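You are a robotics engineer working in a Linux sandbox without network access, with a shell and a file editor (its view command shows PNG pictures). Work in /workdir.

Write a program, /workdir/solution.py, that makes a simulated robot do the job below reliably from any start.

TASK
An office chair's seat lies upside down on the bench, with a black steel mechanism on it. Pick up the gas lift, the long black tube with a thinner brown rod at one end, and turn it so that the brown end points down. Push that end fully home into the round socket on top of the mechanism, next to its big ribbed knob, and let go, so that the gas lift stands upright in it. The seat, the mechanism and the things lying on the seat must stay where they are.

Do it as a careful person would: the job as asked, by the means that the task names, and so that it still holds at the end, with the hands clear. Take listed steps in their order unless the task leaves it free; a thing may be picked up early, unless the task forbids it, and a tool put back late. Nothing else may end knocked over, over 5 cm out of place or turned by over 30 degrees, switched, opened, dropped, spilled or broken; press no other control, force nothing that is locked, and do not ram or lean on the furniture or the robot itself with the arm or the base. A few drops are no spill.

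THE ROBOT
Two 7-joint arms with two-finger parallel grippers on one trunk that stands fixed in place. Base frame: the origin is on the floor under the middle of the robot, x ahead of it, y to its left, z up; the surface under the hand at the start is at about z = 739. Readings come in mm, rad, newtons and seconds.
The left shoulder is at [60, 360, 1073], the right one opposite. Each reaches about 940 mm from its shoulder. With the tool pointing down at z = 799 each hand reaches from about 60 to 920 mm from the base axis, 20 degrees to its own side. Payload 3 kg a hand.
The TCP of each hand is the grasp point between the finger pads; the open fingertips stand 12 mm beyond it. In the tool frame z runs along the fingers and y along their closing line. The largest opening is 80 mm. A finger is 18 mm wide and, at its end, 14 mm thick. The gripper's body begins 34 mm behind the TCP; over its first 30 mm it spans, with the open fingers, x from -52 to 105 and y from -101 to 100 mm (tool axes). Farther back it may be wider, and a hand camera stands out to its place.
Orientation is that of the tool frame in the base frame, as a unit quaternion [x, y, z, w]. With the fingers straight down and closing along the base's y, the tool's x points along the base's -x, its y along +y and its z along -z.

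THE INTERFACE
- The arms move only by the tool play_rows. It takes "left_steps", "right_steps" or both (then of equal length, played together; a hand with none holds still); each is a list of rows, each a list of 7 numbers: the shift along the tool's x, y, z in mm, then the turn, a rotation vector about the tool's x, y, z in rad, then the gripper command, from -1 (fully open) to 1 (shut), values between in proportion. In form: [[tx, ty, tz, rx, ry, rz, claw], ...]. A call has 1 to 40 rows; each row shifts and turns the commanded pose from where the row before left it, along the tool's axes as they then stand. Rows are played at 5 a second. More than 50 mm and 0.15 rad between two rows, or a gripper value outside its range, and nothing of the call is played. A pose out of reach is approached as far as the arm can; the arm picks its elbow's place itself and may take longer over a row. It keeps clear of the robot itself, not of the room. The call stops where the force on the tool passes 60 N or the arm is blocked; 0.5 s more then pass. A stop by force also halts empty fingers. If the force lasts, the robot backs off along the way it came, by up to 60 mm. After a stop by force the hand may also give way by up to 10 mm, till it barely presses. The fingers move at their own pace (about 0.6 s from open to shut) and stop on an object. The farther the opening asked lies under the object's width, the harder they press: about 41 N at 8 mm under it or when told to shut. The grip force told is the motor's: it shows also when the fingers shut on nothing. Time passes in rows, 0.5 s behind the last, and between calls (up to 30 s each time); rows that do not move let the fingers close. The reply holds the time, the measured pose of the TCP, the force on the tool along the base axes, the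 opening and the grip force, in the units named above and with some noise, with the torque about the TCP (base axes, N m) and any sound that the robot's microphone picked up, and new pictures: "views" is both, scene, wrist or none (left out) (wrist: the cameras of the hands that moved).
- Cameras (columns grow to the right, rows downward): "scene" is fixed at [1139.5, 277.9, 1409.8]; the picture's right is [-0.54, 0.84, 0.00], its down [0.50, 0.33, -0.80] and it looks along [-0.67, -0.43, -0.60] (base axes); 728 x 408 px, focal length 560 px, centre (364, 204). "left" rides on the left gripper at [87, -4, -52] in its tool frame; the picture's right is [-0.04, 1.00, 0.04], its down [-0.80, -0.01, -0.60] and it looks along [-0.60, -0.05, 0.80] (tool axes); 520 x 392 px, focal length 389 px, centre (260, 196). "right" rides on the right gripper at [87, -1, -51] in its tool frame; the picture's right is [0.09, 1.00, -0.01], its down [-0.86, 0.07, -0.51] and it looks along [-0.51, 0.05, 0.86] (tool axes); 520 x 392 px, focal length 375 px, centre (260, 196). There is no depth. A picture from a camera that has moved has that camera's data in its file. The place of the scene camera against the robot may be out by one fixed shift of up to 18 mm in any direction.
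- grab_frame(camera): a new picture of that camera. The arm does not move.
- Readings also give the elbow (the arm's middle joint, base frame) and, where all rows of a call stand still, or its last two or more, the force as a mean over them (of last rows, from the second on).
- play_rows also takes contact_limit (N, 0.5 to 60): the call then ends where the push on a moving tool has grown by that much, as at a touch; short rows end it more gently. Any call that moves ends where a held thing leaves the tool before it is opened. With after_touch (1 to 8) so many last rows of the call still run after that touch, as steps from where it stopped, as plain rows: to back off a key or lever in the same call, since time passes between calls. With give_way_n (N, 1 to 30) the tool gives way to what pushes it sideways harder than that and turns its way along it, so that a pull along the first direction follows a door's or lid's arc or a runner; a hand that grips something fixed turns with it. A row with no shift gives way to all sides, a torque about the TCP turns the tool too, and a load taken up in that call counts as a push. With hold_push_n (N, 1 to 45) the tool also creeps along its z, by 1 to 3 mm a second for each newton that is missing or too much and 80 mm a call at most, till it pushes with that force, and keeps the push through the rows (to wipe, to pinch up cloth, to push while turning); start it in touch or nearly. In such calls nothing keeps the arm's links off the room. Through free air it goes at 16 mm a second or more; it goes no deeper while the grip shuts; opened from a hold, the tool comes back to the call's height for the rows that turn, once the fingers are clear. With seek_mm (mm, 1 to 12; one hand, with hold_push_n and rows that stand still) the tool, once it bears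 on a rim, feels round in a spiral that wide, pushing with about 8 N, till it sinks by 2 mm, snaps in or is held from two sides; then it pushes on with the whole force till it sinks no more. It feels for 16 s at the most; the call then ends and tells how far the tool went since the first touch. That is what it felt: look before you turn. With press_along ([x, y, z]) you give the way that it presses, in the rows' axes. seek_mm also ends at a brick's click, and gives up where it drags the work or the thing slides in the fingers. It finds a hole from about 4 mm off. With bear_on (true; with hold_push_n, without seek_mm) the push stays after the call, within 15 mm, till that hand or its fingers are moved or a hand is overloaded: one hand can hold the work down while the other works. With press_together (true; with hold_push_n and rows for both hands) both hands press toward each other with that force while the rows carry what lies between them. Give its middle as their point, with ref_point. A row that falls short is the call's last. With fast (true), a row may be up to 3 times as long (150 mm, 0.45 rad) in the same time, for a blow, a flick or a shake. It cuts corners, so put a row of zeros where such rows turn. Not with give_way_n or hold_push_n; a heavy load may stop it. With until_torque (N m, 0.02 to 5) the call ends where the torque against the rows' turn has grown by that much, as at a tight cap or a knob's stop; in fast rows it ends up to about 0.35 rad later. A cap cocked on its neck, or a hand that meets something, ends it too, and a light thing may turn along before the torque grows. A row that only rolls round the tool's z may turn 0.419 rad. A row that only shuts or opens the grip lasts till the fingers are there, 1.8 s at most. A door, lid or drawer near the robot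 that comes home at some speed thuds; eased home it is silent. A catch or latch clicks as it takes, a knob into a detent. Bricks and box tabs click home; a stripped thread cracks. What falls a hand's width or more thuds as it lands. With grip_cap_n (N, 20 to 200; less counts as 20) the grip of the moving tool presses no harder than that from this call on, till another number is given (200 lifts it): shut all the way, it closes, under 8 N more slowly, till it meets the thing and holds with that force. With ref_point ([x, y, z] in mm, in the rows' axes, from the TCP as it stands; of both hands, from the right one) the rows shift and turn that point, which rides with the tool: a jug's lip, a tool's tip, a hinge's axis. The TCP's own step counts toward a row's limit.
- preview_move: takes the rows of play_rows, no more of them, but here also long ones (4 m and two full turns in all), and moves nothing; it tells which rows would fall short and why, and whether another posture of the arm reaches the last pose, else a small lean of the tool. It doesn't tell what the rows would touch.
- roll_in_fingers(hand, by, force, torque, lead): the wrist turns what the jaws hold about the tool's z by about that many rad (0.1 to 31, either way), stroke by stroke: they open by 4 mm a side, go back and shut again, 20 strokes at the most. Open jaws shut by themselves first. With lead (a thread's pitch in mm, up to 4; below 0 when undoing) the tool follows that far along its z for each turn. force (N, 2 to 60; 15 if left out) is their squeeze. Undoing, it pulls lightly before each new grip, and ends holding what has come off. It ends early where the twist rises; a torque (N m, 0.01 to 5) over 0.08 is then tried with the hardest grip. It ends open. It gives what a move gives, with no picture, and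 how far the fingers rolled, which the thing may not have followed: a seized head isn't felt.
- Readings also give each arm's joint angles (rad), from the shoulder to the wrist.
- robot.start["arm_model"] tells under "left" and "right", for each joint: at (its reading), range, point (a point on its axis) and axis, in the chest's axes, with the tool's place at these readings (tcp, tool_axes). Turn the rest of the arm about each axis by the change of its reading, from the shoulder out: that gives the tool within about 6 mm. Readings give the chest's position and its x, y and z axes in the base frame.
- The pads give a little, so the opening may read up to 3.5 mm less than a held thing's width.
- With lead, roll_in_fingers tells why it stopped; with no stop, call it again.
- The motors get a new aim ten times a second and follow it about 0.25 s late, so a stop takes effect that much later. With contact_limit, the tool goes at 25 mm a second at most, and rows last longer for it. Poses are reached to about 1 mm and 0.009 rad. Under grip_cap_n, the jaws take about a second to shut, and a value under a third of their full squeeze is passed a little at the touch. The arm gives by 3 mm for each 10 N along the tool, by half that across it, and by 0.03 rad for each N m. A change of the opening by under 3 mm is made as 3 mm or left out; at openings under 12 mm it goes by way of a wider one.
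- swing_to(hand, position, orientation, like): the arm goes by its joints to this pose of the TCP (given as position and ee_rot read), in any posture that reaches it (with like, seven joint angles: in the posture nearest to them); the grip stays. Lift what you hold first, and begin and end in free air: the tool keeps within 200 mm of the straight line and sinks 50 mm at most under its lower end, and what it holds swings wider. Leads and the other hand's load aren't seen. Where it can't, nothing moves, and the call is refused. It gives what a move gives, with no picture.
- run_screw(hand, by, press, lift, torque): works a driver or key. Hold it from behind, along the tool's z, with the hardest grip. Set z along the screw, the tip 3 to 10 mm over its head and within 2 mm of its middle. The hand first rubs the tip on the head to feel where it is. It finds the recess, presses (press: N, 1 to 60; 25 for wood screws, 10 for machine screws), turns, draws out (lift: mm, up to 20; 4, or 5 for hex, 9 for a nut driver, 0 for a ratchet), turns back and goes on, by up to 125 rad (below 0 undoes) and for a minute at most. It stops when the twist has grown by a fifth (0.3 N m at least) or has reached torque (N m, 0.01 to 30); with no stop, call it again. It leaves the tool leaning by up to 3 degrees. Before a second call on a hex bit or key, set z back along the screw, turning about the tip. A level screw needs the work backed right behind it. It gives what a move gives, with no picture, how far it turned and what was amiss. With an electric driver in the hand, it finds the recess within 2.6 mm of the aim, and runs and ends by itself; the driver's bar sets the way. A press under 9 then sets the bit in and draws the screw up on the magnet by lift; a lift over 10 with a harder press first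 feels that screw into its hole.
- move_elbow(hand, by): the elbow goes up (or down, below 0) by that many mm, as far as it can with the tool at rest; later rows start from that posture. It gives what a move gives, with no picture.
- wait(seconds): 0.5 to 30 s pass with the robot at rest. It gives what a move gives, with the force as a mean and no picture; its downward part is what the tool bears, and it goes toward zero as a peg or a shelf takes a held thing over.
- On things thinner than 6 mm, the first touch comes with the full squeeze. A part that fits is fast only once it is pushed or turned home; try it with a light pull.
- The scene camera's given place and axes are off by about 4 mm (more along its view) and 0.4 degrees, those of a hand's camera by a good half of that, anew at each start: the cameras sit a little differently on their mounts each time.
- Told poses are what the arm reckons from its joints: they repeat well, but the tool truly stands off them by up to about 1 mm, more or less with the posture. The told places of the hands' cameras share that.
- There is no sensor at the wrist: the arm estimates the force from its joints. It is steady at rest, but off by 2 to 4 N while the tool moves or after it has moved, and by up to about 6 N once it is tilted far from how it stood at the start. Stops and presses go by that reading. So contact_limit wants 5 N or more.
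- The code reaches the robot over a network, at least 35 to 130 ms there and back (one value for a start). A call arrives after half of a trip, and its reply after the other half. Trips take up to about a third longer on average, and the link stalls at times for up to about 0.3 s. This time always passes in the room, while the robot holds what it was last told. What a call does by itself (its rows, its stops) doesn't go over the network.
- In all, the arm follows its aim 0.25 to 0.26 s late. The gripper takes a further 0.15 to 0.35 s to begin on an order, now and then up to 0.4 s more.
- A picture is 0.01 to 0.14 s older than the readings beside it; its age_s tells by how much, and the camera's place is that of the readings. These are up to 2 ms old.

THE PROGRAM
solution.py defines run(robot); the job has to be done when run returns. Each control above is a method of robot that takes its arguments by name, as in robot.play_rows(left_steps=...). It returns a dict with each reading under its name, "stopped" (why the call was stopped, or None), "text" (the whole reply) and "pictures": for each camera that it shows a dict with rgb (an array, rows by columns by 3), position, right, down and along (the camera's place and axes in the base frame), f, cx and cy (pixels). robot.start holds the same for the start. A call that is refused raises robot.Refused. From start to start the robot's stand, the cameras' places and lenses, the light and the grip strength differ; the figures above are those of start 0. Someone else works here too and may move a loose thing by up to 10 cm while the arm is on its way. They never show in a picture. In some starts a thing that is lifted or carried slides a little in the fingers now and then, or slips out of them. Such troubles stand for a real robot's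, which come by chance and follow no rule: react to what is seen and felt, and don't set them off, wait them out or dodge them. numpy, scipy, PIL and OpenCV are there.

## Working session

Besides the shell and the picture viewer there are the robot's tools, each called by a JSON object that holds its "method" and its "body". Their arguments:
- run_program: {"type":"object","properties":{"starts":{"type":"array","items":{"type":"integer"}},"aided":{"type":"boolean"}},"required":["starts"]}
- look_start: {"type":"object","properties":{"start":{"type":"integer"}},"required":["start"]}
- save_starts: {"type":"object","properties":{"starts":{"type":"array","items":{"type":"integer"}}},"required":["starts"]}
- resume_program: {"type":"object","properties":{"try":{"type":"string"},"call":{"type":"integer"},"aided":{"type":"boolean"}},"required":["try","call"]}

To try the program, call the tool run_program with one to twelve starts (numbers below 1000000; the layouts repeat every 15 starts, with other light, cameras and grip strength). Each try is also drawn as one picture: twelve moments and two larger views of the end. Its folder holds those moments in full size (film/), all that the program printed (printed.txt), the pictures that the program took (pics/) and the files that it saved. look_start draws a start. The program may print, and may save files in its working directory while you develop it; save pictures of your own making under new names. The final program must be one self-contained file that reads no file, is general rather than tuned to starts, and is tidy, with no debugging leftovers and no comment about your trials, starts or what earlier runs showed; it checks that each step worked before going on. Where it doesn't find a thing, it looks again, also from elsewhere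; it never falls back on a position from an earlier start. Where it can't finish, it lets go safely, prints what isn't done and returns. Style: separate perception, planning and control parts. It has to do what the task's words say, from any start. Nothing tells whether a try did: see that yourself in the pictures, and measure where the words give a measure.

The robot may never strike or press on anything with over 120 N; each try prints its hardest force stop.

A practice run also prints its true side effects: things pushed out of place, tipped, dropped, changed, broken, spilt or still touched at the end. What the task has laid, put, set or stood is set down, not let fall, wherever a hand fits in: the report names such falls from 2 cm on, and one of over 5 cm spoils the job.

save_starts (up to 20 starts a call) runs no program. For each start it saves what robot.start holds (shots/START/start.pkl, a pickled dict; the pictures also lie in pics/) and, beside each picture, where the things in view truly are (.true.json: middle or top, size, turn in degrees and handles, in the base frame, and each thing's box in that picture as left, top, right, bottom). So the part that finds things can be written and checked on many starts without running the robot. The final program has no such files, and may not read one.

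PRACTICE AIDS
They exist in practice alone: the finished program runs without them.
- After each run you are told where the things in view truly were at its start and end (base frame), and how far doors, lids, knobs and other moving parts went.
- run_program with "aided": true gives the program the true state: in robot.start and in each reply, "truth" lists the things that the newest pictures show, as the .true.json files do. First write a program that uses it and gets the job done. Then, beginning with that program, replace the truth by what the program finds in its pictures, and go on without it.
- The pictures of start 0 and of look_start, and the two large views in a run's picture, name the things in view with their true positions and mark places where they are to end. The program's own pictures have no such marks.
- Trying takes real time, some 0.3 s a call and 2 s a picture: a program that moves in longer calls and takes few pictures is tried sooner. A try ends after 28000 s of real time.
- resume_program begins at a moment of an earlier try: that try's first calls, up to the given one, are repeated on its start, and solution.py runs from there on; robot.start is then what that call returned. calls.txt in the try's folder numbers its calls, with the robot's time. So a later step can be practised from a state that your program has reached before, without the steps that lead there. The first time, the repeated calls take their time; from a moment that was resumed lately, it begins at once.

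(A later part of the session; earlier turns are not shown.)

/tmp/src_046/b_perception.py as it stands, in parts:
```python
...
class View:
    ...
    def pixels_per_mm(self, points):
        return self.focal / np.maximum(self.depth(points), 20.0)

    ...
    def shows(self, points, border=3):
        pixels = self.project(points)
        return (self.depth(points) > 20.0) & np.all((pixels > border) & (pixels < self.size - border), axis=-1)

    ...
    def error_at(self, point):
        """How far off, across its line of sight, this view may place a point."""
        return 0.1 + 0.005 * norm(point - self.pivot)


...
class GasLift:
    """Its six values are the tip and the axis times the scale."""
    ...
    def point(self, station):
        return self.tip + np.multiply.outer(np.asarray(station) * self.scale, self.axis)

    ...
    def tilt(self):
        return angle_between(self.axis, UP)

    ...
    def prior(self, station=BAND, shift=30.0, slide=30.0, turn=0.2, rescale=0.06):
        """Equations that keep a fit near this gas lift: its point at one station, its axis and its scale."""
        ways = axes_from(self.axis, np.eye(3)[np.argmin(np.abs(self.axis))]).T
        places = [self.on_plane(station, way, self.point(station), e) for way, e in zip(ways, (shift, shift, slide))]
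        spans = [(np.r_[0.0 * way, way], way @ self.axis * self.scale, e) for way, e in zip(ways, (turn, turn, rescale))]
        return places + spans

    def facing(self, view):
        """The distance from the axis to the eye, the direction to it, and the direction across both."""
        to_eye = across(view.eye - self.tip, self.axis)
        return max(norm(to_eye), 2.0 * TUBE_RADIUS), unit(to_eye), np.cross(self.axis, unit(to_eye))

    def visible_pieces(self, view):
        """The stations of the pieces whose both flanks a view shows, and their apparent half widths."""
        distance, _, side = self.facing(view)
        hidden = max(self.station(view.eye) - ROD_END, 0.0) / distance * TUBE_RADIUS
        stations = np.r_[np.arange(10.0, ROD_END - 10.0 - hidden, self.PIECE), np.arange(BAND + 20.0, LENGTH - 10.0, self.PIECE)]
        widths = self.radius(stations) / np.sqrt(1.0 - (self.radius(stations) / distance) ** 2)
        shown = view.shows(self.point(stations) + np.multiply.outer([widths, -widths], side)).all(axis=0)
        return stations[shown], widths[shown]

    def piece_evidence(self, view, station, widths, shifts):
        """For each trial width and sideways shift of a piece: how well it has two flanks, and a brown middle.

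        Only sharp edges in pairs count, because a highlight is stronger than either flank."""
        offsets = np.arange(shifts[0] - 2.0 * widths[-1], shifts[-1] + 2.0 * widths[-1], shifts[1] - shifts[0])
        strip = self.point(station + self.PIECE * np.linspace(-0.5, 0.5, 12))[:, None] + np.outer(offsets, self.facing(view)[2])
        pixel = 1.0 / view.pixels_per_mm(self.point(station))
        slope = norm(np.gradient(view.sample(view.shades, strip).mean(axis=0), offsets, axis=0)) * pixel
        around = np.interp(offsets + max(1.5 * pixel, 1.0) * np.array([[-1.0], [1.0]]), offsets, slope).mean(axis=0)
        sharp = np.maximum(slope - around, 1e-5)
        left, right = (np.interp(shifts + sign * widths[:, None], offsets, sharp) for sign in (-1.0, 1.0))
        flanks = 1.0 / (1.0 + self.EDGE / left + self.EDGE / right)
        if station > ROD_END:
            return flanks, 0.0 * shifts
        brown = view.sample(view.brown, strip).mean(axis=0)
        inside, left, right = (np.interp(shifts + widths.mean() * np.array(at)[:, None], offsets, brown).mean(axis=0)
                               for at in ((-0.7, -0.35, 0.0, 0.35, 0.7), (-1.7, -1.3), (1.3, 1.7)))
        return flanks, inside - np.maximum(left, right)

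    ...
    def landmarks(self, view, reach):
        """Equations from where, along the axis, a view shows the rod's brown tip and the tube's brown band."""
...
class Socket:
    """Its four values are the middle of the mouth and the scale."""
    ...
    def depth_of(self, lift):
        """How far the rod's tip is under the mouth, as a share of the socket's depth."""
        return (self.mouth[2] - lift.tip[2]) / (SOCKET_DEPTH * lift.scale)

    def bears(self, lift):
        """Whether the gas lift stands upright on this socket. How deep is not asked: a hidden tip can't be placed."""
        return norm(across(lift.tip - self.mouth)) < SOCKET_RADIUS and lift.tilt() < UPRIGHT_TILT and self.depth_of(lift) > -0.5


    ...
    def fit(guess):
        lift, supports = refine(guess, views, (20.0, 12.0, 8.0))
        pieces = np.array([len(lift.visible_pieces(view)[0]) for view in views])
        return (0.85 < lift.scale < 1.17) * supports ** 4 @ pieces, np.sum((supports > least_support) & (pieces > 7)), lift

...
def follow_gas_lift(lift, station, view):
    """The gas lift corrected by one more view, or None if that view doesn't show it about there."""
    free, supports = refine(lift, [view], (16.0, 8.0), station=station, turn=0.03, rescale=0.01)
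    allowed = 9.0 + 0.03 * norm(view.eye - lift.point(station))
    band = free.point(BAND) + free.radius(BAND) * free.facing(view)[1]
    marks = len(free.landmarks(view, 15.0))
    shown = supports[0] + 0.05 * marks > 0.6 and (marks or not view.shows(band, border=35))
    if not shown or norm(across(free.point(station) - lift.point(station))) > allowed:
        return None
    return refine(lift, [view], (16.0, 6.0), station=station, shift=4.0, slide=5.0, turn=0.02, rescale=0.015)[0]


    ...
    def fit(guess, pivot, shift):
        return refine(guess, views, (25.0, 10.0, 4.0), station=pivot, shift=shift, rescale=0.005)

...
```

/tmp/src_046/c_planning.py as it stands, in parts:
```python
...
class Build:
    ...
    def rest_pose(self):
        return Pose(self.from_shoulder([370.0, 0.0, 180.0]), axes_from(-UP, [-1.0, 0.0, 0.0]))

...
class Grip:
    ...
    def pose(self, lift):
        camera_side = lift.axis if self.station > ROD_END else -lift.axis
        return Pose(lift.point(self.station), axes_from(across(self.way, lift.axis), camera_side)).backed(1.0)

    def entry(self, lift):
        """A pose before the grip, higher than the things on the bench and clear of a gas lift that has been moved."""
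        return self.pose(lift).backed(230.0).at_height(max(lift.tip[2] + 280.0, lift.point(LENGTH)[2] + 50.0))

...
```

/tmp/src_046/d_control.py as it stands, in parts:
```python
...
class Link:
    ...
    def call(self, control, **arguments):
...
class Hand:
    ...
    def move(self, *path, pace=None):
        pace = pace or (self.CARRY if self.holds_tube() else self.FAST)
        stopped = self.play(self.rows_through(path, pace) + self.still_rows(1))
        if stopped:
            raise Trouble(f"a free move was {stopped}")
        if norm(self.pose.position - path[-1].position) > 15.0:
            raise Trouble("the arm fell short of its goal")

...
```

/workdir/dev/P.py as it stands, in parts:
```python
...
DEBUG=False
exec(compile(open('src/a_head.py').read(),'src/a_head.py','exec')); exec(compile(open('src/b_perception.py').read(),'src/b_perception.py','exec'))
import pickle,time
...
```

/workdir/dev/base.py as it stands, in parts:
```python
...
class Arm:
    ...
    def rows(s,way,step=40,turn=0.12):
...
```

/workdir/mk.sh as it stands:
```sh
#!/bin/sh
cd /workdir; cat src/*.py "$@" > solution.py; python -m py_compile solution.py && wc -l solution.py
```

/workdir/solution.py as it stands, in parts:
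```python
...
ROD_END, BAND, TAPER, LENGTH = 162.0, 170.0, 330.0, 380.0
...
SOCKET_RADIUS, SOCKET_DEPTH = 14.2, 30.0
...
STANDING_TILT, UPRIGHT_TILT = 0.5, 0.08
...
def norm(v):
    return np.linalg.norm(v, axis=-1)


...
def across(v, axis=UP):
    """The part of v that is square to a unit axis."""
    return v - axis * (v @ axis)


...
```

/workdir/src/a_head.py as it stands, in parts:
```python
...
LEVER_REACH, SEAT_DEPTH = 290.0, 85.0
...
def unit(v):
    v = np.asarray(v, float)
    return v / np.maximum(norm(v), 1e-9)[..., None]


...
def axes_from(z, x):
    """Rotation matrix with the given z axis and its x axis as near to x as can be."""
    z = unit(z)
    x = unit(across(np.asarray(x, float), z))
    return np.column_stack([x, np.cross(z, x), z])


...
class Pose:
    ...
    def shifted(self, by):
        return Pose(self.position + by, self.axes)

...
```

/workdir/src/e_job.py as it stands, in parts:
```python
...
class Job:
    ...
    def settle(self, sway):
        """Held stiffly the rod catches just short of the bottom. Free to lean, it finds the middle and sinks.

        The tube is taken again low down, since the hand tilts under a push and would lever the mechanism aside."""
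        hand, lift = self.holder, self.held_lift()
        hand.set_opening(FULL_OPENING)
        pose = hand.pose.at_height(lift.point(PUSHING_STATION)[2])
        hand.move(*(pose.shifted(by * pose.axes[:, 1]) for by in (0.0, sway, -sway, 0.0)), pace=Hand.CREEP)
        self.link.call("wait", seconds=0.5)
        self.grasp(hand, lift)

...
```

```bash
cd /workdir && cp -r src /tmp/src_047 && python - <<'EOF'
def sub(f,a,b):
    s=open(f).read(); assert s.count(a)==1,(f,a,s.count(a)); open(f,'w').write(s.replace(a,b))
P='src/b_perception.py'
sub(P,'''    marks = len(free.landmarks(view, 15.0))
    shown = supports[0] + 0.05 * marks > 0.6 and (marks or not view.shows(band, border=35))
''','''    if view.shows(band, border=35):
        marks = len(free.landmarks(view, 15.0))
        shown = marks and supports[0] + 0.05 * marks > 0.6
    else:
        shown = supports[0] > 0.5
''')
sub(P,'''        spans = [(np.r_[0.0 * way, way], way @ self.axis * self.scale, e) for way, e in zip(ways, (turn, turn, rescale))]
''','''        spans = [(np.r_[0.0 * way, way], way @ self.axis * self.scale, e)
                 for way, e in zip(ways, (turn, turn, rescale))]
''')
sub(P,'''        stations = np.r_[np.arange(10.0, ROD_END - 10.0 - hidden, self.PIECE), np.arange(BAND + 20.0, LENGTH - 10.0, self.PIECE)]
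''','''        stations = np.r_[np.arange(10.0, ROD_END - 10.0 - hidden, self.PIECE),
                         np.arange(BAND + 20.0, LENGTH - 10.0, self.PIECE)]
''')
sub(P,'''        strip = self.point(station + self.PIECE * np.linspace(-0.5, 0.5, 12))[:, None] + np.outer(offsets, self.facing(view)[2])
''','''        spine = self.point(station + self.PIECE * np.linspace(-0.5, 0.5, 12))
        strip = spine[:, None] + np.outer(offsets, self.facing(view)[2])
''')
sub(P,'''        return norm(across(lift.tip - self.mouth)) < SOCKET_RADIUS and lift.tilt() < UPRIGHT_TILT and self.depth_of(lift) > -0.5
''','''        centred = norm(across(lift.tip - self.mouth)) < SOCKET_RADIUS
        return centred and lift.tilt() < UPRIGHT_TILT and self.depth_of(lift) > -0.5
''')
sub('src/e_job.py','The tube is taken again low down, since the hand tilts under a push and would lever the mechanism aside.','The tube is taken again low down, where the pushing hand has less leverage on the mechanism.')
EOF
./mk.sh && awk 'length>120{print FILENAME": "FNR": "length}' solution.py; (python -m pyflakes solution.py 2>&1 || true) | head; grep -nE "open\(|pickle|truth|DEBUG|_log|print\(" solution.py; sed -n 138,147p solution.py; tail -5 solution.py
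```

```text
1322 solution.py
solution.py: 407: 123
solution.py: 494: 123
solution.py: 518: 121
solution.py: 526: 121
solution.py: 583: 125
solution.py: 729: 125
solution.py: 882: 121
solution.py: 986: 122
python3.13: No module named pyflakes
1311:            print("Done: the gas lift stands in the socket, pushed home.")
1314:            print(f"Setback: {trouble}.")
1321:        print(f"The gas lift could not be put back: {trouble}.")
1322:    print("Not done: the gas lift is not home in the socket.")

    def at_height(self, z):
        return self.shifted(UP * (z - self.position[2]))



# ======================================================================================================
# Perception
# ======================================================================================================

    try:
        job.give_up()
    except Trouble as trouble:
        print(f"The gas lift could not be put back: {trouble}.")
    print("Not done: the gas lift is not home in the socket.")
```

```bash
cd /workdir && for n in 407 494 518 526 583 729 882 986; do sed -n "${n},$((n+1))p" solution.py; echo --; done; tail -c 120 src/a_head.py | cat -A | tail -4; head -3 src/b_perception.py | cat -A | cut -c1-40
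```

```text
        equations = [(np.r_[way, 0.0], way @ mouth, view.error_at(mouth)) for way in axes_from(ray, [1.0, 0.0, 1.0]).T[:2]]
        range_error = distance * (0.02 + 0.03 / view.pixels_per_mm(mouth))
--
        return (0.85 < lift.scale < 1.17) * supports ** 4 @ pieces, np.sum((supports > least_support) & (pieces > 7)), lift

--
            middle = np.linalg.lstsq(np.c_[2.0 * flat, np.ones(len(flat))], np.sum(flat ** 2, axis=1), rcond=None)[0][:2]
            radii = norm(flat - middle) + 0.5 / (view.focal * -rays[:, 2])
--
                    found.append((mouth - view.eye) * SOCKET_RADIUS / (radius + Socket.BLUR / view.pixels_per_mm(mouth)))
    return found
--
    best, supports = max((fit(GasLift(lift.point(-slide), lift.axis, lift.scale), station + slide, 3.0) for slide in slides),
                         key=lambda entry: entry[1].sum())
--
    return pull * across(lift.axis) + under_lever * max(LEVER_REACH * lift.scale + 40.0 - norm(outward), 0.0) * unit(outward)

--
            stopped = self.link.call("play_rows", **{f"{self.side}_steps": rows[first:first + 40]}, **options)["stopped"]
            if held and not self.holds_tube():
--
            hand.move(hand.pose.shifted([min(hand.build.rest_pose().position[0] - hand.pose.position[0], 0.0), 0.0, 0.0]))

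--
    def at_height(self, z):$
        return self.shifted(UP * (z - self.position[2]))$
$
$
$
# ======================================
# Perception$
```

```bash
cd /workdir && python - <<'EOF'
def sub(f,a,b):
    s=open(f).read(); assert s.count(a)==1,(f,a,s.count(a)); open(f,'w').write(s.replace(a,b))
P='src/b_perception.py'
s=open('src/a_head.py').read(); open('src/a_head.py','w').write(s.rstrip('\n')+'\n\n')
sub(P,'''        equations = [(np.r_[way, 0.0], way @ mouth, view.error_at(mouth)) for way in axes_from(ray, [1.0, 0.0, 1.0]).T[:2]]
''','''        equations = [(np.r_[way, 0.0], way @ mouth, view.error_at(mouth))
                     for way in axes_from(ray, [1.0, 0.0, 1.0]).T[:2]]
''')
sub(P,'''        return (0.85 < lift.scale < 1.17) * supports ** 4 @ pieces, np.sum((supports > least_support) & (pieces > 7)), lift
''','''        match = supports ** 4 @ pieces if 0.85 < lift.scale < 1.17 else 0.0
        return match, np.sum((supports > least_support) & (pieces > 7)), lift
''')
sub(P,'''            middle = np.linalg.lstsq(np.c_[2.0 * flat, np.ones(len(flat))], np.sum(flat ** 2, axis=1), rcond=None)[0][:2]
''','''            middle = np.linalg.lstsq(np.c_[2.0 * flat, np.ones(len(flat))], norm(flat) ** 2, rcond=None)[0][:2]
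''')
sub(P,'''                    found.append((mouth - view.eye) * SOCKET_RADIUS / (radius + Socket.BLUR / view.pixels_per_mm(mouth)))
''','''                    radius += Socket.BLUR / view.pixels_per_mm(mouth)
                    found.append((mouth - view.eye) * SOCKET_RADIUS / radius)
''')
sub(P,'''    best, supports = max((fit(GasLift(lift.point(-slide), lift.axis, lift.scale), station + slide, 3.0) for slide in slides),
                         key=lambda entry: entry[1].sum())
''','''    fits = [fit(GasLift(lift.point(-slide), lift.axis, lift.scale), station + slide, 3.0) for slide in slides]
    best, supports = max(fits, key=lambda entry: entry[1].sum())
''')
sub('src/c_planning.py','''    return pull * across(lift.axis) + under_lever * max(LEVER_REACH * lift.scale + 40.0 - norm(outward), 0.0) * unit(outward)
''','''    lacking = max(LEVER_REACH * lift.scale + 40.0 - norm(outward), 0.0) if under_lever else 0.0
    return pull * across(lift.axis) + lacking * unit(outward)
''')
sub('src/d_control.py','''            stopped = self.link.call("play_rows", **{f"{self.side}_steps": rows[first:first + 40]}, **options)["stopped"]
''','''            steps = {f"{self.side}_steps": rows[first:first + 40]}
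            stopped = self.link.call("play_rows", **steps, **options)["stopped"]
''')
sub('src/e_job.py','''            hand.move(hand.pose.shifted([min(hand.build.rest_pose().position[0] - hand.pose.position[0], 0.0), 0.0, 0.0]))
''','''            too_far = max(hand.pose.position[0] - hand.build.rest_pose().position[0], 0.0)
            hand.move(hand.pose.shifted([-too_far, 0.0, 0.0]))
''')
EOF
./mk.sh && awk 'length>120{print FILENAME": "FNR": "length}' solution.py
python - <<'EOF'
import ast,re
s=open('/workdir/solution.py').read(); t=ast.parse(s)
names=set()
for n in ast.walk(t):
    if isinstance(n,(ast.FunctionDef,ast.ClassDef)): names.add(n.name)
    if isinstance(n,ast.Name) and isinstance(n.ctx,ast.Store) and n.id.isupper(): names.add(n.id)
    if isinstance(n,ast.alias): names.add(n.asname or n.name)
print('unused:',[n for n in names if len(re.findall(r'\b'+n+r'\b',s))<2])
print('triple blanks',s.count('\n\n\n\n'))
EOF
time python dev/h3.py | tail -30
```

```text
1327 solution.py
unused: ['__matmul__', 'run']
triple blanks 1
..,.,.,...,.,..,.,
032_start107:0 6 (array([ 819., -168.,  681.]), array([-57.,   4.,   1.])) old [ 699. -481.  635.]
.
032_start107:8 6 (array([ 819., -158.,  681.]), array([-57.,   4.,   1.])) old [ 698. -477.  637.]
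,..,.
033_start101:5 6 None old [815.  30. 673.]
.,..,.,.,.,..,...,.,...,.,..,.,.,...,.
035_start110:6 6 (array([ 841., -596.,  801.]), array([40., 40., -4.])) old [ 957. -495.  781.]

035_start110:9 6 (array([ 838., -594.,  803.]), array([40., 40., -4.])) old [ 954. -492.  784.]
,.
035_start117:6 6 (array([ 806., -372.,  775.]), array([42., 38., -2.])) old [ 948. -253.  755.]
.,.
035_start118:6 6 (array([ 867., -538.,  750.]), array([43., 37.,  1.])) old [ 998. -431.  749.]
.,.,.,.,..,.,.,..............
037_start121:27 12 None old [ 720. -439.  643.]
........,
037_start121:33 sock [788. 206. 819.] old [ 883. -409.  872.]
.,...,...,.,.,.,.,.,.,...,.,
real	3m33.452s
user	6m56.912s
sys	0m4.282s
```

```bash
cd /workdir && python - <<'EOF'
s=open('solution.py').read(); i=s.index('\n\n\n\n'); print(repr(s[i-80:i+130]))
import glob
for f in sorted(glob.glob('src/*.py')):
    t=open(f).read().strip('\n')+'\n'
    open(f,'w').write(t if 'a_head' in f else '\n\n'+t)
EOF
./mk.sh; python -c "print(open('/workdir/solution.py').read().count('\n\n\n\n'))"; grep -n -B3 -A4 '^# [A-Z][a-z ]*$' solution.py | grep -v '====' | cut -c1-60 | head -50; md5sum solution.py
```

```text
'- self.easy_posture).max() > 1.5:\n            self.swing(self.build.rest_pose())\n\n\n\n# ======================================================================================================\n# The job\n# ========='
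1327 solution.py
0
62-
63-
65:# Geometry
67-
68-UP = np.array([0.0, 0.0, 1.0])
69-
--
141-
142-
144:# Perception
146-
147-class View:
148-    """A picture with its camera, and maps of it that do
--
612-
613-
615:# Planning
617-
618-@dataclass(frozen=True)
619-class Build:
--
801-
802-
804:# Control
806-
807-class Link:
808-    """The robot, with its newest readings and all the s
--
958-
959-
961:# The job
963-
964-class Job:
965-    def __init__(self, robot):
b5a0306e50eda27b0bf0560271c27f24  solution.py
```

{"method": "run_program", "body": {"starts": [270,271,272,273,274,275,276,277,278,279,280,281]}}

```text
start 270: the simulator could not run this start; take another

start 271: the program ran to its end; ended at 172 s after 124 calls; force stops 0; side effects: none; picture: runs/048_start271/film.png
truly, at the start (base frame, mm): tilt housing middle [742.0, 202.0, 778.0], turned to -0.0 degrees (shut 0.0, open 10.0); tilt tension knob middle [700.0, 202.0, 830.0], turned to 0.0 degrees (shut 0.0, open 720.0); gas lift outer tube middle [553.0, -125.0, 700.0], slid to -0.0 (shut 0.0, open 97.0); machine screw middle [736.0, 283.0, 753.0], turned 80.0 degrees; seat height lever middle [782.0, 1.0, 793.0], turned to -0.0 degrees (shut 0.0, open 9.0); machine screw middle [652.0, 152.0, 759.0], turned -90.0 degrees; gas lift middle [727.0, -108.0, 700.0], turned -84.0 degrees; chair tilt mechanism middle [761.0, 202.0, 768.0], turned -90.0 degrees; long cross-head screwdriver middle [642.0, 97.0, 761.0], turned -14.0 degrees; chair seat middle [756.0, 202.0, 718.0], turned -90.0 degrees
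truly, at the end (base frame, mm): tilt housing middle [744.0, 202.0, 778.0], turned to -0.0 degrees (shut 0.0, open 10.0); gas lift outer tube middle [786.0, 202.0, 1054.0], slid to -0.0 (shut 0.0, open 97.0); gas lift middle [786.0, 202.0, 879.0], turned -139.0 degrees; tilt tension knob middle [701.0, 202.0, 830.0], turned to 0.0 degrees (shut 0.0, open 720.0); machine screw middle [736.0, 283.0, 753.0], turned 80.0 degrees; chair tilt mechanism middle [763.0, 202.0, 768.0], turned -90.0 degrees; long cross-head screwdriver middle [642.0, 97.0, 761.0], turned -14.0 degrees; machine screw middle [652.0, 152.0, 759.0], turned -90.0 degrees; chair seat middle [756.0, 202.0, 718.0], turned -90.0 degrees; seat height lever middle [783.0, 1.0, 793.0], turned to -0.0 degrees (shut 0.0, open 9.0)
truly, parts that move: tilt housing turns from 0 (shut) to 10 (open) degrees: -0 at the start, -0 to -0 on the way, -0 at the end; tilt tension knob turns from 0 (shut) to 720 (open) degrees: 0 at the start, 0 to 0 on the way, 0 at the end; gas lift outer tube slides from 0 (shut) to 97 (open) mm: -0 at the start, -0 to -0 on the way, -0 at the end; seat height lever turns from 0 (shut) to 9 (open) degrees: -0 at the start, -0 to -0 on the way, -0 at the end; castor wheel turns from 0 (shut) to 360 (open) degrees: 0 at the start, 0 to 0 on the way, 0 at the end; castor wheel turns from 0 (shut) to 360 (open) degrees: 0 at the start, 0 to 0 on the way, 0 at the end; castor wheel turns from 0 (shut) to 360 (open) degrees: 0 at the start, 0 to 0 on the way, 0 at the end
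Done: the gas lift stands in the socket, pushed home.

start 272: the program ran to its end; ended at 120 s after 91 calls; force stops 0; side effects: none; picture: runs/048_start272/film.png
truly, at the start (base frame, mm): tilt housing middle [757.0, 146.0, 758.0], turned to -0.0 degrees (shut 0.0, open 10.0); tilt tension knob middle [716.0, 146.0, 808.0], turned to 0.0 degrees (shut 0.0, open 720.0); machine screw middle [669.0, 99.0, 739.0], turned -91.0 degrees; gas lift outer tube middle [566.0, -151.0, 683.0], slid to -0.0 (shut 0.0, open 93.0); machine screw middle [753.0, 224.0, 734.0], turned 79.0 degrees; seat height lever middle [791.0, -50.0, 772.0], turned to -0.0 degrees (shut 0.0, open 9.0); long cross-head screwdriver middle [658.0, 46.0, 741.0], turned -15.0 degrees; chair tilt mechanism middle [776.0, 145.0, 748.0], turned -91.0 degrees; gas lift middle [735.0, -163.0, 683.0], turned -94.0 degrees; chair seat middle [771.0, 145.0, 700.0], turned -91.0 degrees
truly, at the end (base frame, mm): tilt housing middle [758.0, 146.0, 758.0], turned to -0.0 degrees (shut 0.0, open 10.0); gas lift outer tube middle [799.0, 145.0, 1025.0], slid to -0.0 (shut 0.0, open 93.0); gas lift middle [799.0, 145.0, 855.0], turned 174.0 degrees; seat height lever middle [792.0, -50.0, 772.0], turned to -0.0 degrees (shut 0.0, open 9.0); tilt tension knob middle [717.0, 146.0, 808.0], turned to 0.0 degrees (shut 0.0, open 720.0); long cross-head screwdriver middle [658.0, 46.0, 741.0], turned -15.0 degrees; machine screw middle [669.0, 99.0, 739.0], turned -91.0 degrees; chair tilt mechanism middle [776.0, 145.0, 748.0], turned -91.0 degrees; chair seat middle [771.0, 145.0, 700.0], turned -91.0 degrees; machine screw middle [753.0, 224.0, 734.0], turned 79.0 degrees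; left-hand loop armrest middle [864.0, 606.0, 713.0], turned 111.0 degrees
truly, parts that move: tilt housing turns from 0 (shut) to 10 (open) degrees: -0 at the start, -0 to -0 on the way, -0 at the end; tilt tension knob turns from 0 (shut) to 720 (open) degrees: 0 at the start, 0 to 0 on the way, 0 at the end; gas lift outer tube slides from 0 (shut) to 93 (open) mm: -0 at the start, -0 to -0 on the way, -0 at the end; seat height lever turns from 0 (shut) to 9 (open) degrees: -0 at the start, -0 to -0 on the way, -0 at the end; castor wheel turns from 0 (shut) to 360 (open) degrees: 0 at the start, 0 to 0 on the way, 0 at the end
Done: the gas lift stands in the socket, pushed home.

start 273: the program ran to its end; ended at 120 s after 76 calls; force stops 0; side effects: none; picture: runs/048_start273/film.png
truly, at the start (base frame, mm): tilt housing middle [730.0, 104.0, 867.0], turned to -0.0 degrees (shut 0.0, open 10.0); gas lift outer tube middle [759.0, -257.0, 1045.0], slid to -0.0 (shut 0.0, open 107.0); lid middle [747.0, -434.0, 979.0], turned 3.0 degrees; oil can middle [546.0, -406.0, 853.0], turned 104.0 degrees; gas lift middle [759.0, -257.0, 850.0], turned -95.0 degrees; water bottle middle [747.0, -434.0, 868.0], turned 3.0 degrees; tilt tension knob middle [683.0, 108.0, 924.0], turned to 0.0 degrees (shut 0.0, open 720.0); seat height lever middle [751.0, -123.0, 883.0], turned to -0.0 degrees (shut 0.0, open 9.0); machine screw middle [624.0, 59.0, 845.0], turned -96.0 degrees; long cross-head screwdriver middle [607.0, -1.0, 847.0], turned -20.0 degrees; machine screw middle [733.0, 194.0, 839.0], turned 74.0 degrees; chair tilt mechanism middle [751.0, 101.0, 855.0], turned -96.0 degrees; sponge middle [783.0, -572.0, 770.0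]
truly, at the end (base frame, mm): tilt housing middle [730.0, 103.0, 867.0], turned to -0.0 degrees (shut 0.0, open 10.0); gas lift outer tube middle [777.0, 98.0, 1173.0], slid to -0.0 (shut 0.0, open 107.0); gas lift middle [777.0, 98.0, 978.0], turned -71.0 degrees; seat height lever middle [750.0, -124.0, 883.0], turned to -0.0 degrees (shut 0.0, open 9.0); tilt tension knob middle [683.0, 108.0, 924.0], turned to 0.0 degrees (shut 0.0, open 720.0); long cross-head screwdriver middle [607.0, -1.0, 847.0], turned -20.0 degrees; chair tilt mechanism middle [751.0, 101.0, 855.0], turned -96.0 degrees; machine screw middle [624.0, 59.0, 845.0], turned -96.0 degrees; machine screw middle [733.0, 194.0, 839.0], turned 74.0 degrees; chair seat middle [745.0, 101.0, 800.0], turned -96.0 degrees
truly, parts that move: tilt housing turns from 0 (shut) to 10 (open) degrees: -0 at the start, -0 to -0 on the way, -0 at the end; gas lift outer tube slides from 0 (shut) to 107 (open) mm: -0 at the start, -0 to -0 on the way, -0 at the end; tilt tension knob turns from 0 (shut) to 720 (open) degrees: 0 at the start, 0 to 0 on the way, 0 at the end; seat height lever turns from 0 (shut) to 9 (open) degrees: -0 at the start, -0 to -0 on the way, -0 at the end
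Done: the gas lift stands in the socket, pushed home.

start 274: the program ran to its end; ended at 446 s after 320 calls; force stops 0; side effects: none; picture: runs/048_start274/film.png
truly, at the start (base frame, mm): tilt housing middle [817.0, 191.0, 740.0], turned to -0.0 degrees (shut 0.0, open 10.0); gas lift outer tube middle [660.0, -113.0, 665.0], slid to -0.0 (shut 0.0, open 93.0); tilt tension knob middle [776.0, 188.0, 789.0], turned to 0.0 degrees (shut 0.0, open 720.0); gas lift middle [828.0, -110.0, 665.0], turned -89.0 degrees; seat height lever middle [869.0, 1.0, 753.0], turned to -0.0 degrees (shut 0.0, open 9.0); long cross-head screwdriver middle [728.0, 83.0, 723.0], turned -10.0 degrees; machine screw middle [733.0, 137.0, 721.0], turned -85.0 degrees; machine screw middle [805.0, 268.0, 716.0], turned 84.0 degrees; chair tilt mechanism middle [835.0, 192.0, 730.0], turned -85.0 degrees; sponge middle [914.0, -286.0, 657.0]; chair seat middle [830.0, 191.0, 682.0], turned -85.0 degrees
truly, at the end (base frame, mm): tilt housing middle [816.0, 190.0, 740.0], turned to -0.0 degrees (shut 0.0, open 10.0); gas lift outer tube middle [857.0, 194.0, 1005.0], slid to -0.0 (shut 0.0, open 93.0); gas lift middle [857.0, 194.0, 836.0], turned -137.0 degrees; tilt tension knob middle [775.0, 187.0, 789.0], turned to 0.0 degrees (shut 0.0, open 720.0); machine screw middle [805.0, 269.0, 716.0], turned 84.0 degrees; chair tilt mechanism middle [835.0, 192.0, 730.0], turned -85.0 degrees; machine screw middle [733.0, 137.0, 721.0], turned -85.0 degrees; chair seat middle [830.0, 192.0, 682.0], turned -85.0 degrees; long cross-head screwdriver middle [728.0, 83.0, 723.0], turned -10.0 degrees; seat height lever middle [869.0, 0.0, 753.0],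 turned to -0.0 degrees (shut 0.0, open 9.0); left-hand loop armrest middle [877.0, 657.0, 695.0], turned 117.0 degrees
truly, parts that move: tilt housing turns from 0 (shut) to 10 (open) degrees: -0 at the start, -0 to -0 on the way, -0 at the end; gas lift outer tube slides from 0 (shut) to 93 (open) mm: -0 at the start, -0 to -0 on the way, -0 at the end; tilt tension knob turns from 0 (shut) to 720 (open) degrees: 0 at the start, 0 to 0 on the way, 0 at the end; seat height lever turns from 0 (shut) to 9 (open) degrees: -0 at the start, -0 to -0 on the way, -0 at the end; castor wheel turns from 0 (shut) to 360 (open) degrees: 0 at the start, 0 to 0 on the way, 0 at the end; castor wheel turns from 0 (shut) to 360 (open) degrees: 0 at the start, 0 to 0 on the way, 0 at the end; castor wheel turns from 0 (shut) to 360 (open) degrees: 0 at the start, 0 to 0 on the way, 0 at the end
Setback: the gas lift slipped out of the fingers.
Setback: the fingers met something on their way round the tube.
Setback: the gas lift slipped out of the fingers.
Setback: the fingers met something on their way round the tube.
Done: the gas lift stands in the socket, pushed home.

start 275: the program ran to its end; ended at 455 s after 340 calls; force stops 0; side effects: none; picture: runs/048_start275/film.png
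truly, at the start (base frame, mm): tilt housing middle [692.0, 95.0, 868.0], turned to -0.0 degrees (shut 0.0, open 10.0); gas lift outer tube middle [731.0, -269.0, 1045.0], slid to -0.0 (shut 0.0, open 107.0); tilt tension knob middle [645.0, 101.0, 925.0], turned to 0.0 degrees (shut 0.0, open 720.0); kitchen roll middle [565.0, -346.0, 878.0], turned -10.0 degrees; seat height lever middle [708.0, -130.0, 884.0], turned to -0.0 degrees (shut 0.0, open 9.0); machine screw middle [586.0, 53.0, 846.0], turned -97.0 degrees; long cross-head screwdriver middle [568.0, -6.0, 849.0], turned -21.0 degrees; machine screw middle [697.0, 185.0, 840.0], turned 73.0 degrees; gas lift middle [731.0, -269.0, 851.0], turned -92.0 degrees; chair tilt mechanism middle [713.0, 93.0, 856.0], turned -97.0 degrees; chair seat middle [707.0, 93.0, 801.0], turned -97.0 degrees
truly, at the end (base frame, mm): tilt housing middle [688.0, 95.0, 868.0], turned to -0.0 degrees (shut 0.0, open 10.0); gas lift outer tube middle [734.0, 89.0, 1172.0], slid to -0.0 (shut 0.0, open 107.0); gas lift middle [734.0, 89.0, 979.0], turned -36.0 degrees; seat height lever middle [704.0, -131.0, 884.0], turned to -0.0 degrees (shut 0.0, open 9.0); tilt tension knob middle [641.0, 100.0, 925.0], turned to 0.0 degrees (shut 0.0, open 720.0); long cross-head screwdriver middle [567.0, -6.0, 848.0], turned -25.0 degrees; chair tilt mechanism middle [709.0, 92.0, 856.0], turned -97.0 degrees; machine screw middle [585.0, 53.0, 846.0], turned -97.0 degrees; machine screw middle [696.0, 185.0, 840.0], turned 73.0 degrees; chair seat middle [707.0, 93.0, 801.0], turned -97.0 degrees; kitchen roll middle [565.0, -346.0, 878.0], turned -10.0 degrees
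truly, parts that move: tilt housing turns from 0 (shut) to 10 (open) degrees: -0 at the start, -0 to -0 on the way, -0 at the end; gas lift outer tube slides from 0 (shut) to 107 (open) mm: -0 at the start, -0 to -0 on the way, -0 at the end; tilt tension knob turns from 0 (shut) to 720 (open) degrees: 0 at the start, 0 to 0 on the way, 0 at the end; seat height lever turns from 0 (shut) to 9 (open) degrees: -0 at the start, -0 to -0 on the way, -0 at the end; castor wheel turns from 0 (shut) to 360 (open) degrees: 0 at the start, 0 to 0 on the way, 0 at the end; castor wheel turns from 0 (shut) to 360 (open) degrees: 0 at the start, 0 to 0 on the way, 0 at the end; castor wheel turns from 0 (shut) to 360 (open) degrees: 0 at the start, 0 to 0 on the way, 0 at the end
Setback: the gas lift slipped out of the fingers.
Setback: the gas lift did not come up with the fingers.
Setback: the gas lift slipped out of the fingers.
Setback: the gas lift did not come up with the fingers.
Setback: the gas lift slipped out of the fingers.
Done: the gas lift stands in the socket, pushed home.

start 276: the program ran to its end; ended at 118 s after 83 calls; force stops 0; side effects: none; picture: runs/048_start276/film.png
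truly, at the start (base frame, mm): tilt housing middle [740.0, 120.0, 751.0], turned to -0.0 degrees (shut 0.0, open 10.0); seat height lever middle [767.0, -77.0, 765.0], turned to -0.0 degrees (shut 0.0, open 9.0); gas lift middle [708.0, -194.0, 676.0], turned -94.0 degrees; mobile phone middle [614.0, 778.0, 657.0], turned -93.0 degrees; gas lift outer tube middle [539.0, -181.0, 676.0], slid to -0.0 (shut 0.0, open 94.0); long cross-head screwdriver middle [637.0, 23.0, 735.0], turned -17.0 degrees; sponge middle [753.0, -375.0, 668.0]; short cross-head screwdriver middle [672.0, 644.0, 665.0], turned -93.0 degrees; tilt tension knob middle [699.0, 122.0, 801.0], turned to 0.0 degrees (shut 0.0, open 720.0)
truly, at the end (base frame, mm): tilt housing middle [740.0, 120.0, 751.0], turned to -0.0 degrees (shut 0.0, open 10.0); gas lift outer tube middle [781.0, 118.0, 1019.0], slid to -0.0 (shut 0.0, open 94.0); gas lift middle [781.0, 118.0, 848.0], turned -178.0 degrees; seat height lever middle [768.0, -77.0, 765.0], turned to -0.0 degrees (shut 0.0, open 9.0); tilt tension knob middle [699.0, 122.0, 801.0], turned to 0.0 degrees (shut 0.0, open 720.0); long cross-head screwdriver middle [637.0, 23.0, 735.0], turned -17.0 degrees; machine screw middle [650.0, 76.0, 732.0], turned -93.0 degrees; chair tilt mechanism middle [759.0, 119.0, 741.0], turned -93.0 degrees; chair seat middle [753.0, 118.0, 693.0], turned -93.0 degrees; machine screw middle [739.0, 199.0, 727.0], turned 77.0 degrees; sponge middle [753.0, -375.0, 668.0]
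truly, parts that move: tilt housing turns from 0 (shut) to 10 (open) degrees: -0 at the start, -0 to -0 on the way, -0 at the end; seat height lever turns from 0 (shut) to 9 (open) degrees: -0 at the start, -0 to -0 on the way, -0 at the end; gas lift outer tube slides from 0 (shut) to 94 (open) mm: -0 at the start, -0 to -0 on the way, -0 at the end; tilt tension knob turns from 0 (shut) to 720 (open) degrees: 0 at the start, 0 to 0 on the way, 0 at the end; castor wheel turns from 0 (shut) to 360 (open) degrees: 0 at the start, 0 to 0 on the way, 0 at the end
Done: the gas lift stands in the socket, pushed home.

start 277: the program ran to its end; ended at 126 s after 95 calls; force stops 0; side effects: none; picture: runs/048_start277/film.png
truly, at the start (base frame, mm): tilt housing middle [737.0, 190.0, 753.0], turned to -0.0 degrees (shut 0.0, open 10.0); tilt tension knob middle [696.0, 189.0, 803.0], turned to 0.0 degrees (shut 0.0, open 720.0); gas lift outer tube middle [562.0, -113.0, 678.0], slid to -0.0 (shut 0.0, open 93.0); machine screw middle [651.0, 139.0, 734.0], turned -88.0 degrees; machine screw middle [729.0, 268.0, 729.0], turned 82.0 degrees; seat height lever middle [781.0, -2.0, 767.0], turned to -0.0 degrees (shut 0.0, open 9.0); gas lift middle [731.0, -105.0, 678.0], turned -88.0 degrees; long cross-head screwdriver middle [644.0, 86.0, 736.0], turned -12.0 degrees; chair tilt mechanism middle [755.0, 191.0, 743.0], turned -88.0 degrees
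truly, at the end (base frame, mm): tilt housing middle [737.0, 190.0, 753.0], turned to -0.0 degrees (shut 0.0, open 10.0); gas lift outer tube middle [778.0, 192.0, 1019.0], slid to -0.0 (shut 0.0, open 93.0); gas lift middle [778.0, 192.0, 850.0], turned 169.0 degrees; tilt tension knob middle [696.0, 189.0, 803.0], turned to 0.0 degrees (shut 0.0, open 720.0); seat height lever middle [782.0, -2.0, 767.0], turned to -0.0 degrees (shut 0.0, open 9.0); long cross-head screwdriver middle [644.0, 86.0, 736.0], turned -12.0 degrees; machine screw middle [651.0, 139.0, 734.0], turned -88.0 degrees; chair tilt mechanism middle [756.0, 191.0, 743.0], turned -88.0 degrees; chair seat middle [750.0, 190.0, 695.0], turned -88.0 degrees; machine screw middle [729.0, 268.0, 729.0], turned 82.0 degrees; left-hand loop armrest middle [818.0, 653.0, 708.0], turned 114.0 degrees
truly, parts that move: tilt housing turns from 0 (shut) to 10 (open) degrees: -0 at the start, -0 to -0 on the way, -0 at the end; tilt tension knob turns from 0 (shut) to 720 (open) degrees: 0 at the start, 0 to 0 on the way, 0 at the end; gas lift outer tube slides from 0 (shut) to 93 (open) mm: -0 at the start, -0 to -0 on the way, -0 at the end; seat height lever turns from 0 (shut) to 9 (open) degrees: -0 at the start, -0 to -0 on the way, -0 at the end; castor wheel turns from 0 (shut) to 360 (open) degrees: 0 at the start, 0 to 0 on the way, 0 at the end; castor wheel turns from 0 (shut) to 360 (open) degrees: 0 at the start, 0 to 0 on the way, 0 at the end
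Done: the gas lift stands in the socket, pushed home.

start 278: the program ran to its end; ended at 194 s after 147 calls; force stops 0; side effects: none; picture: runs/048_start278/film.png
truly, at the start (base frame, mm): tilt housing middle [724.0, 52.0, 859.0], turned to -0.0 degrees (shut 0.0, open 10.0); tilt tension knob middle [677.0, 56.0, 916.0], turned to 0.0 degrees (shut 0.0, open 720.0); gas lift outer tube middle [766.0, -297.0, 1036.0], slid to -0.0 (shut 0.0, open 107.0); machine screw middle [725.0, 141.0, 831.0], turned 75.0 degrees; machine screw middle [619.0, 6.0, 837.0], turned -95.0 degrees; kitchen roll middle [596.0, -456.0, 869.0], turned -85.0 degrees; chair tilt mechanism middle [745.0, 50.0, 847.0], turned -95.0 degrees; seat height lever middle [748.0, -173.0, 875.0], turned to -0.0 degrees (shut 0.0, open 9.0); long cross-head screwdriver middle [604.0, -54.0, 840.0], turned -19.0 degrees; chair seat middle [739.0, 50.0, 793.0], turned -95.0 degrees; gas lift middle [766.0, -297.0, 842.0], turned -99.0 degrees
truly, at the end (base frame, mm): tilt housing middle [724.0, 52.0, 859.0], turned to -0.0 degrees (shut 0.0, open 10.0); gas lift outer tube middle [771.0, 48.0, 1163.0], slid to -0.0 (shut 0.0, open 107.0); gas lift middle [771.0, 48.0, 970.0], turned -68.0 degrees; seat height lever middle [748.0, -173.0, 875.0], turned to -0.0 degrees (shut 0.0, open 9.0); tilt tension knob middle [677.0, 56.0, 916.0], turned to 0.0 degrees (shut 0.0, open 720.0); long cross-head screwdriver middle [604.0, -54.0, 840.0], turned -19.0 degrees; machine screw middle [619.0, 6.0, 837.0], turned -95.0 degrees; chair tilt mechanism middle [745.0, 50.0, 847.0], turned -95.0 degrees; machine screw middle [725.0, 141.0, 831.0], turned 75.0 degrees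; chair seat middle [739.0, 50.0, 793.0], turned -95.0 degrees; kitchen roll middle [596.0, -456.0, 869.0], turned -85.0 degrees
truly, parts that move: tilt housing turns from 0 (shut) to 10 (open) degrees: -0 at the start, -0 to -0 on the way, -0 at the end; tilt tension knob turns from 0 (shut) to 720 (open) degrees: 0 at the start, 0 to 0 on the way, 0 at the end; gas lift outer tube slides from 0 (shut) to 107 (open) mm: -0 at the start, -0 to -0 on the way, -0 at the end; seat height lever turns from 0 (shut) to 9 (open) degrees: -0 at the start, -0 to -0 on the way, -0 at the end
Setback: the gas lift slipped out of the fingers.
Done: the gas lift stands in the socket, pushed home.

start 279: the program ran to its end; ended at 383 s after 318 calls; force stops 0; side effects: gas lift tipped; picture: runs/048_start279/film.png
truly, at the start (base frame, mm): tilt housing middle [685.0, 135.0, 864.0], turned to -0.0 degrees (shut 0.0, open 10.0); gas lift outer tube middle [726.0, -226.0, 1040.0], slid to -0.0 (shut 0.0, open 106.0); gas lift middle [726.0, -226.0, 847.0], turned -90.0 degrees; tilt tension knob middle [639.0, 138.0, 920.0], turned to 0.0 degrees (shut 0.0, open 720.0); mug middle [567.0, -387.0, 802.0], turned -173.0 degrees; seat height lever middle [716.0, -88.0, 879.0], turned to -0.0 degrees (shut 0.0, open 9.0); machine screw middle [583.0, 86.0, 842.0], turned -93.0 degrees; machine screw middle [684.0, 224.0, 836.0], turned 77.0 degrees; chair tilt mechanism middle [707.0, 134.0, 852.0], turned -93.0 degrees; long cross-head screwdriver middle [569.0, 26.0, 845.0], turned -17.0 degrees; sponge middle [782.0, -483.0, 769.0]; chair seat middle [701.0, 134.0, 797.0], turned -93.0 degrees
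truly, at the end (base frame, mm): tilt housing middle [685.0, 135.0, 864.0], turned to -0.0 degrees (shut 0.0, open 10.0)
truly, parts that move: tilt housing turns from 0 (shut) to 10 (open) degrees: -0 at the start, -0 to -0 on the way, -0 at the end; gas lift outer tube slides from 0 (shut) to 106 (open) mm: -0 at the start, -0 to -0 on the way, -0 at the end; tilt tension knob turns from 0 (shut) to 720 (open) degrees: 0 at the start, 0 to 0 on the way, 0 at the end; seat height lever turns from 0 (shut) to 9 (open) degrees: -0 at the start, -0 to -0 on the way, -0 at the end; castor wheel turns from 0 (shut) to 360 (open) degrees: 0 at the start, 0 to 0 on the way, 0 at the end; castor wheel turns from 0 (shut) to 360 (open) degrees: 0 at the start, 0 to 0 on the way, 0 at the end; castor wheel turns from 0 (shut) to 360 (open) degrees: 0 at the start, 0 to 0 on the way, 0 at the end
Setback: the gas lift slipped out of the fingers.
Setback: the gas lift slipped out of the fingers.
Setback: the gas lift slipped out of the fingers.
Setback: the gas lift slipped out of the fingers.
Setback: the gas lift slipped out of the fingers.
Setback: the gas lift slipped out of the fingers.
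Not done: the gas lift is not home in the socket.

start 280: the program ran to its end; ended at 125 s after 94 calls; force stops 0; side effects: none; picture: runs/048_start280/film.png
truly, at the start (base frame, mm): tilt housing middle [799.0, 123.0, 796.0], turned to -0.0 degrees (shut 0.0, open 10.0); tilt tension knob middle [755.0, 128.0, 849.0], turned to 0.0 degrees (shut 0.0, open 720.0); gas lift outer tube middle [566.0, -185.0, 715.0], slid to -0.0 (shut 0.0, open 100.0); seat height lever middle [818.0, -88.0, 811.0], turned to -0.0 degrees (shut 0.0, open 9.0); machine screw middle [802.0, 207.0, 770.0], turned 74.0 degrees; machine screw middle [700.0, 82.0, 776.0], turned -96.0 degrees; gas lift middle [746.0, -203.0, 715.0], turned -96.0 degrees; long cross-head screwdriver middle [685.0, 26.0, 778.0], turned -20.0 degrees; chair tilt mechanism middle [819.0, 121.0, 785.0], turned -96.0 degrees
truly, at the end (base frame, mm): tilt housing middle [799.0, 123.0, 796.0], turned to -0.0 degrees (shut 0.0, open 10.0); gas lift outer tube middle [842.0, 119.0, 1082.0], slid to -0.0 (shut 0.0, open 100.0); gas lift middle [842.0, 119.0, 900.0], turned 164.0 degrees; tilt tension knob middle [755.0, 128.0, 849.0], turned to 0.0 degrees (shut 0.0, open 720.0); seat height lever middle [818.0, -88.0, 811.0], turned to -0.0 degrees (shut 0.0, open 9.0); long cross-head screwdriver middle [684.0, 26.0, 778.0], turned -20.0 degrees; machine screw middle [700.0, 82.0, 776.0], turned -96.0 degrees; chair tilt mechanism middle [819.0, 121.0, 785.0], turned -96.0 degrees; chair seat middle [813.0, 121.0, 734.0], turned -96.0 degrees; machine screw middle [802.0, 207.0, 770.0], turned 74.0 degrees
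truly, parts that move: tilt housing turns from 0 (shut) to 10 (open) degrees: -0 at the start, -0 to -0 on the way, -0 at the end; tilt tension knob turns from 0 (shut) to 720 (open) degrees: 0 at the start, 0 to 0 on the way, 0 at the end; gas lift outer tube slides from 0 (shut) to 100 (open) mm: -0 at the start, -0 to -0 on the way, -0 at the end; seat height lever turns from 0 (shut) to 9 (open) degrees: -0 at the start, -0 to -0 on the way, -0 at the end; castor wheel turns from 0 (shut) to 360 (open) degrees: 0 at the start, 0 to 0 on the way, 0 at the end; castor wheel turns from 0 (shut) to 360 (open) degrees: 0 at the start, 0 to 0 on the way, 0 at the end
Done: the gas lift stands in the socket, pushed home.

start 281: the program ran to its end; ended at 164 s after 110 calls; force stops 0; side effects: none; picture: runs/048_start281/film.png
truly, at the start (base frame, mm): tilt housing middle [677.0, 254.0, 855.0], turned to -0.0 degrees (shut 0.0, open 10.0); gas lift outer tube middle [782.0, -104.0, 1033.0], slid to -0.0 (shut 0.0, open 107.0); tilt tension knob middle [630.0, 249.0, 912.0], turned to 0.0 degrees (shut 0.0, open 720.0); machine screw middle [661.0, 343.0, 828.0], turned 86.0 degrees; machine screw middle [582.0, 189.0, 833.0], turned -84.0 degrees; gas lift middle [782.0, -104.0, 838.0], turned -80.0 degrees; seat height lever middle [743.0, 36.0, 871.0], turned to -0.0 degrees (shut 0.0, open 9.0); chair tilt mechanism middle [698.0, 256.0, 844.0], turned -84.0 degrees; oil can middle [585.0, -309.0, 842.0], turned -144.0 degrees; chair seat middle [692.0, 255.0, 788.0], turned -84.0 degrees; long cross-head screwdriver middle [578.0, 127.0, 836.0], turned -8.0 degrees
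truly, at the end (base frame, mm): tilt housing middle [674.0, 253.0, 855.0], turned to -0.0 degrees (shut 0.0, open 10.0); gas lift outer tube middle [721.0, 258.0, 1161.0], slid to -0.0 (shut 0.0, open 107.0); gas lift middle [721.0, 258.0, 966.0], turned -24.0 degrees; tilt tension knob middle [627.0, 248.0, 912.0], turned to 0.0 degrees (shut 0.0, open 720.0); machine screw middle [661.0, 343.0, 828.0], turned 86.0 degrees; long cross-head screwdriver middle [578.0, 127.0, 836.0], turned -8.0 degrees; machine screw middle [582.0, 189.0, 833.0], turned -84.0 degrees; chair tilt mechanism middle [696.0, 256.0, 844.0], turned -84.0 degrees; seat height lever middle [740.0, 36.0, 871.0], turned to -0.0 degrees (shut 0.0, open 9.0); chair seat middle [692.0, 255.0, 788.0], turned -84.0 degrees
truly, parts that move: tilt housing turns from 0 (shut) to 10 (open) degrees: -0 at the start, -0 to -0 on the way, -0 at the end; gas lift outer tube slides from 0 (shut) to 107 (open) mm: -0 at the start, -0 to -0 on the way, -0 at the end; tilt tension knob turns from 0 (shut) to 720 (open) degrees: 0 at the start, 0 to 0 on the way, 0 at the end; seat height lever turns from 0 (shut) to 9 (open) degrees: -0 at the start, -0 to -0 on the way, -0 at the end
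Done: the gas lift stands in the socket, pushed home.
```

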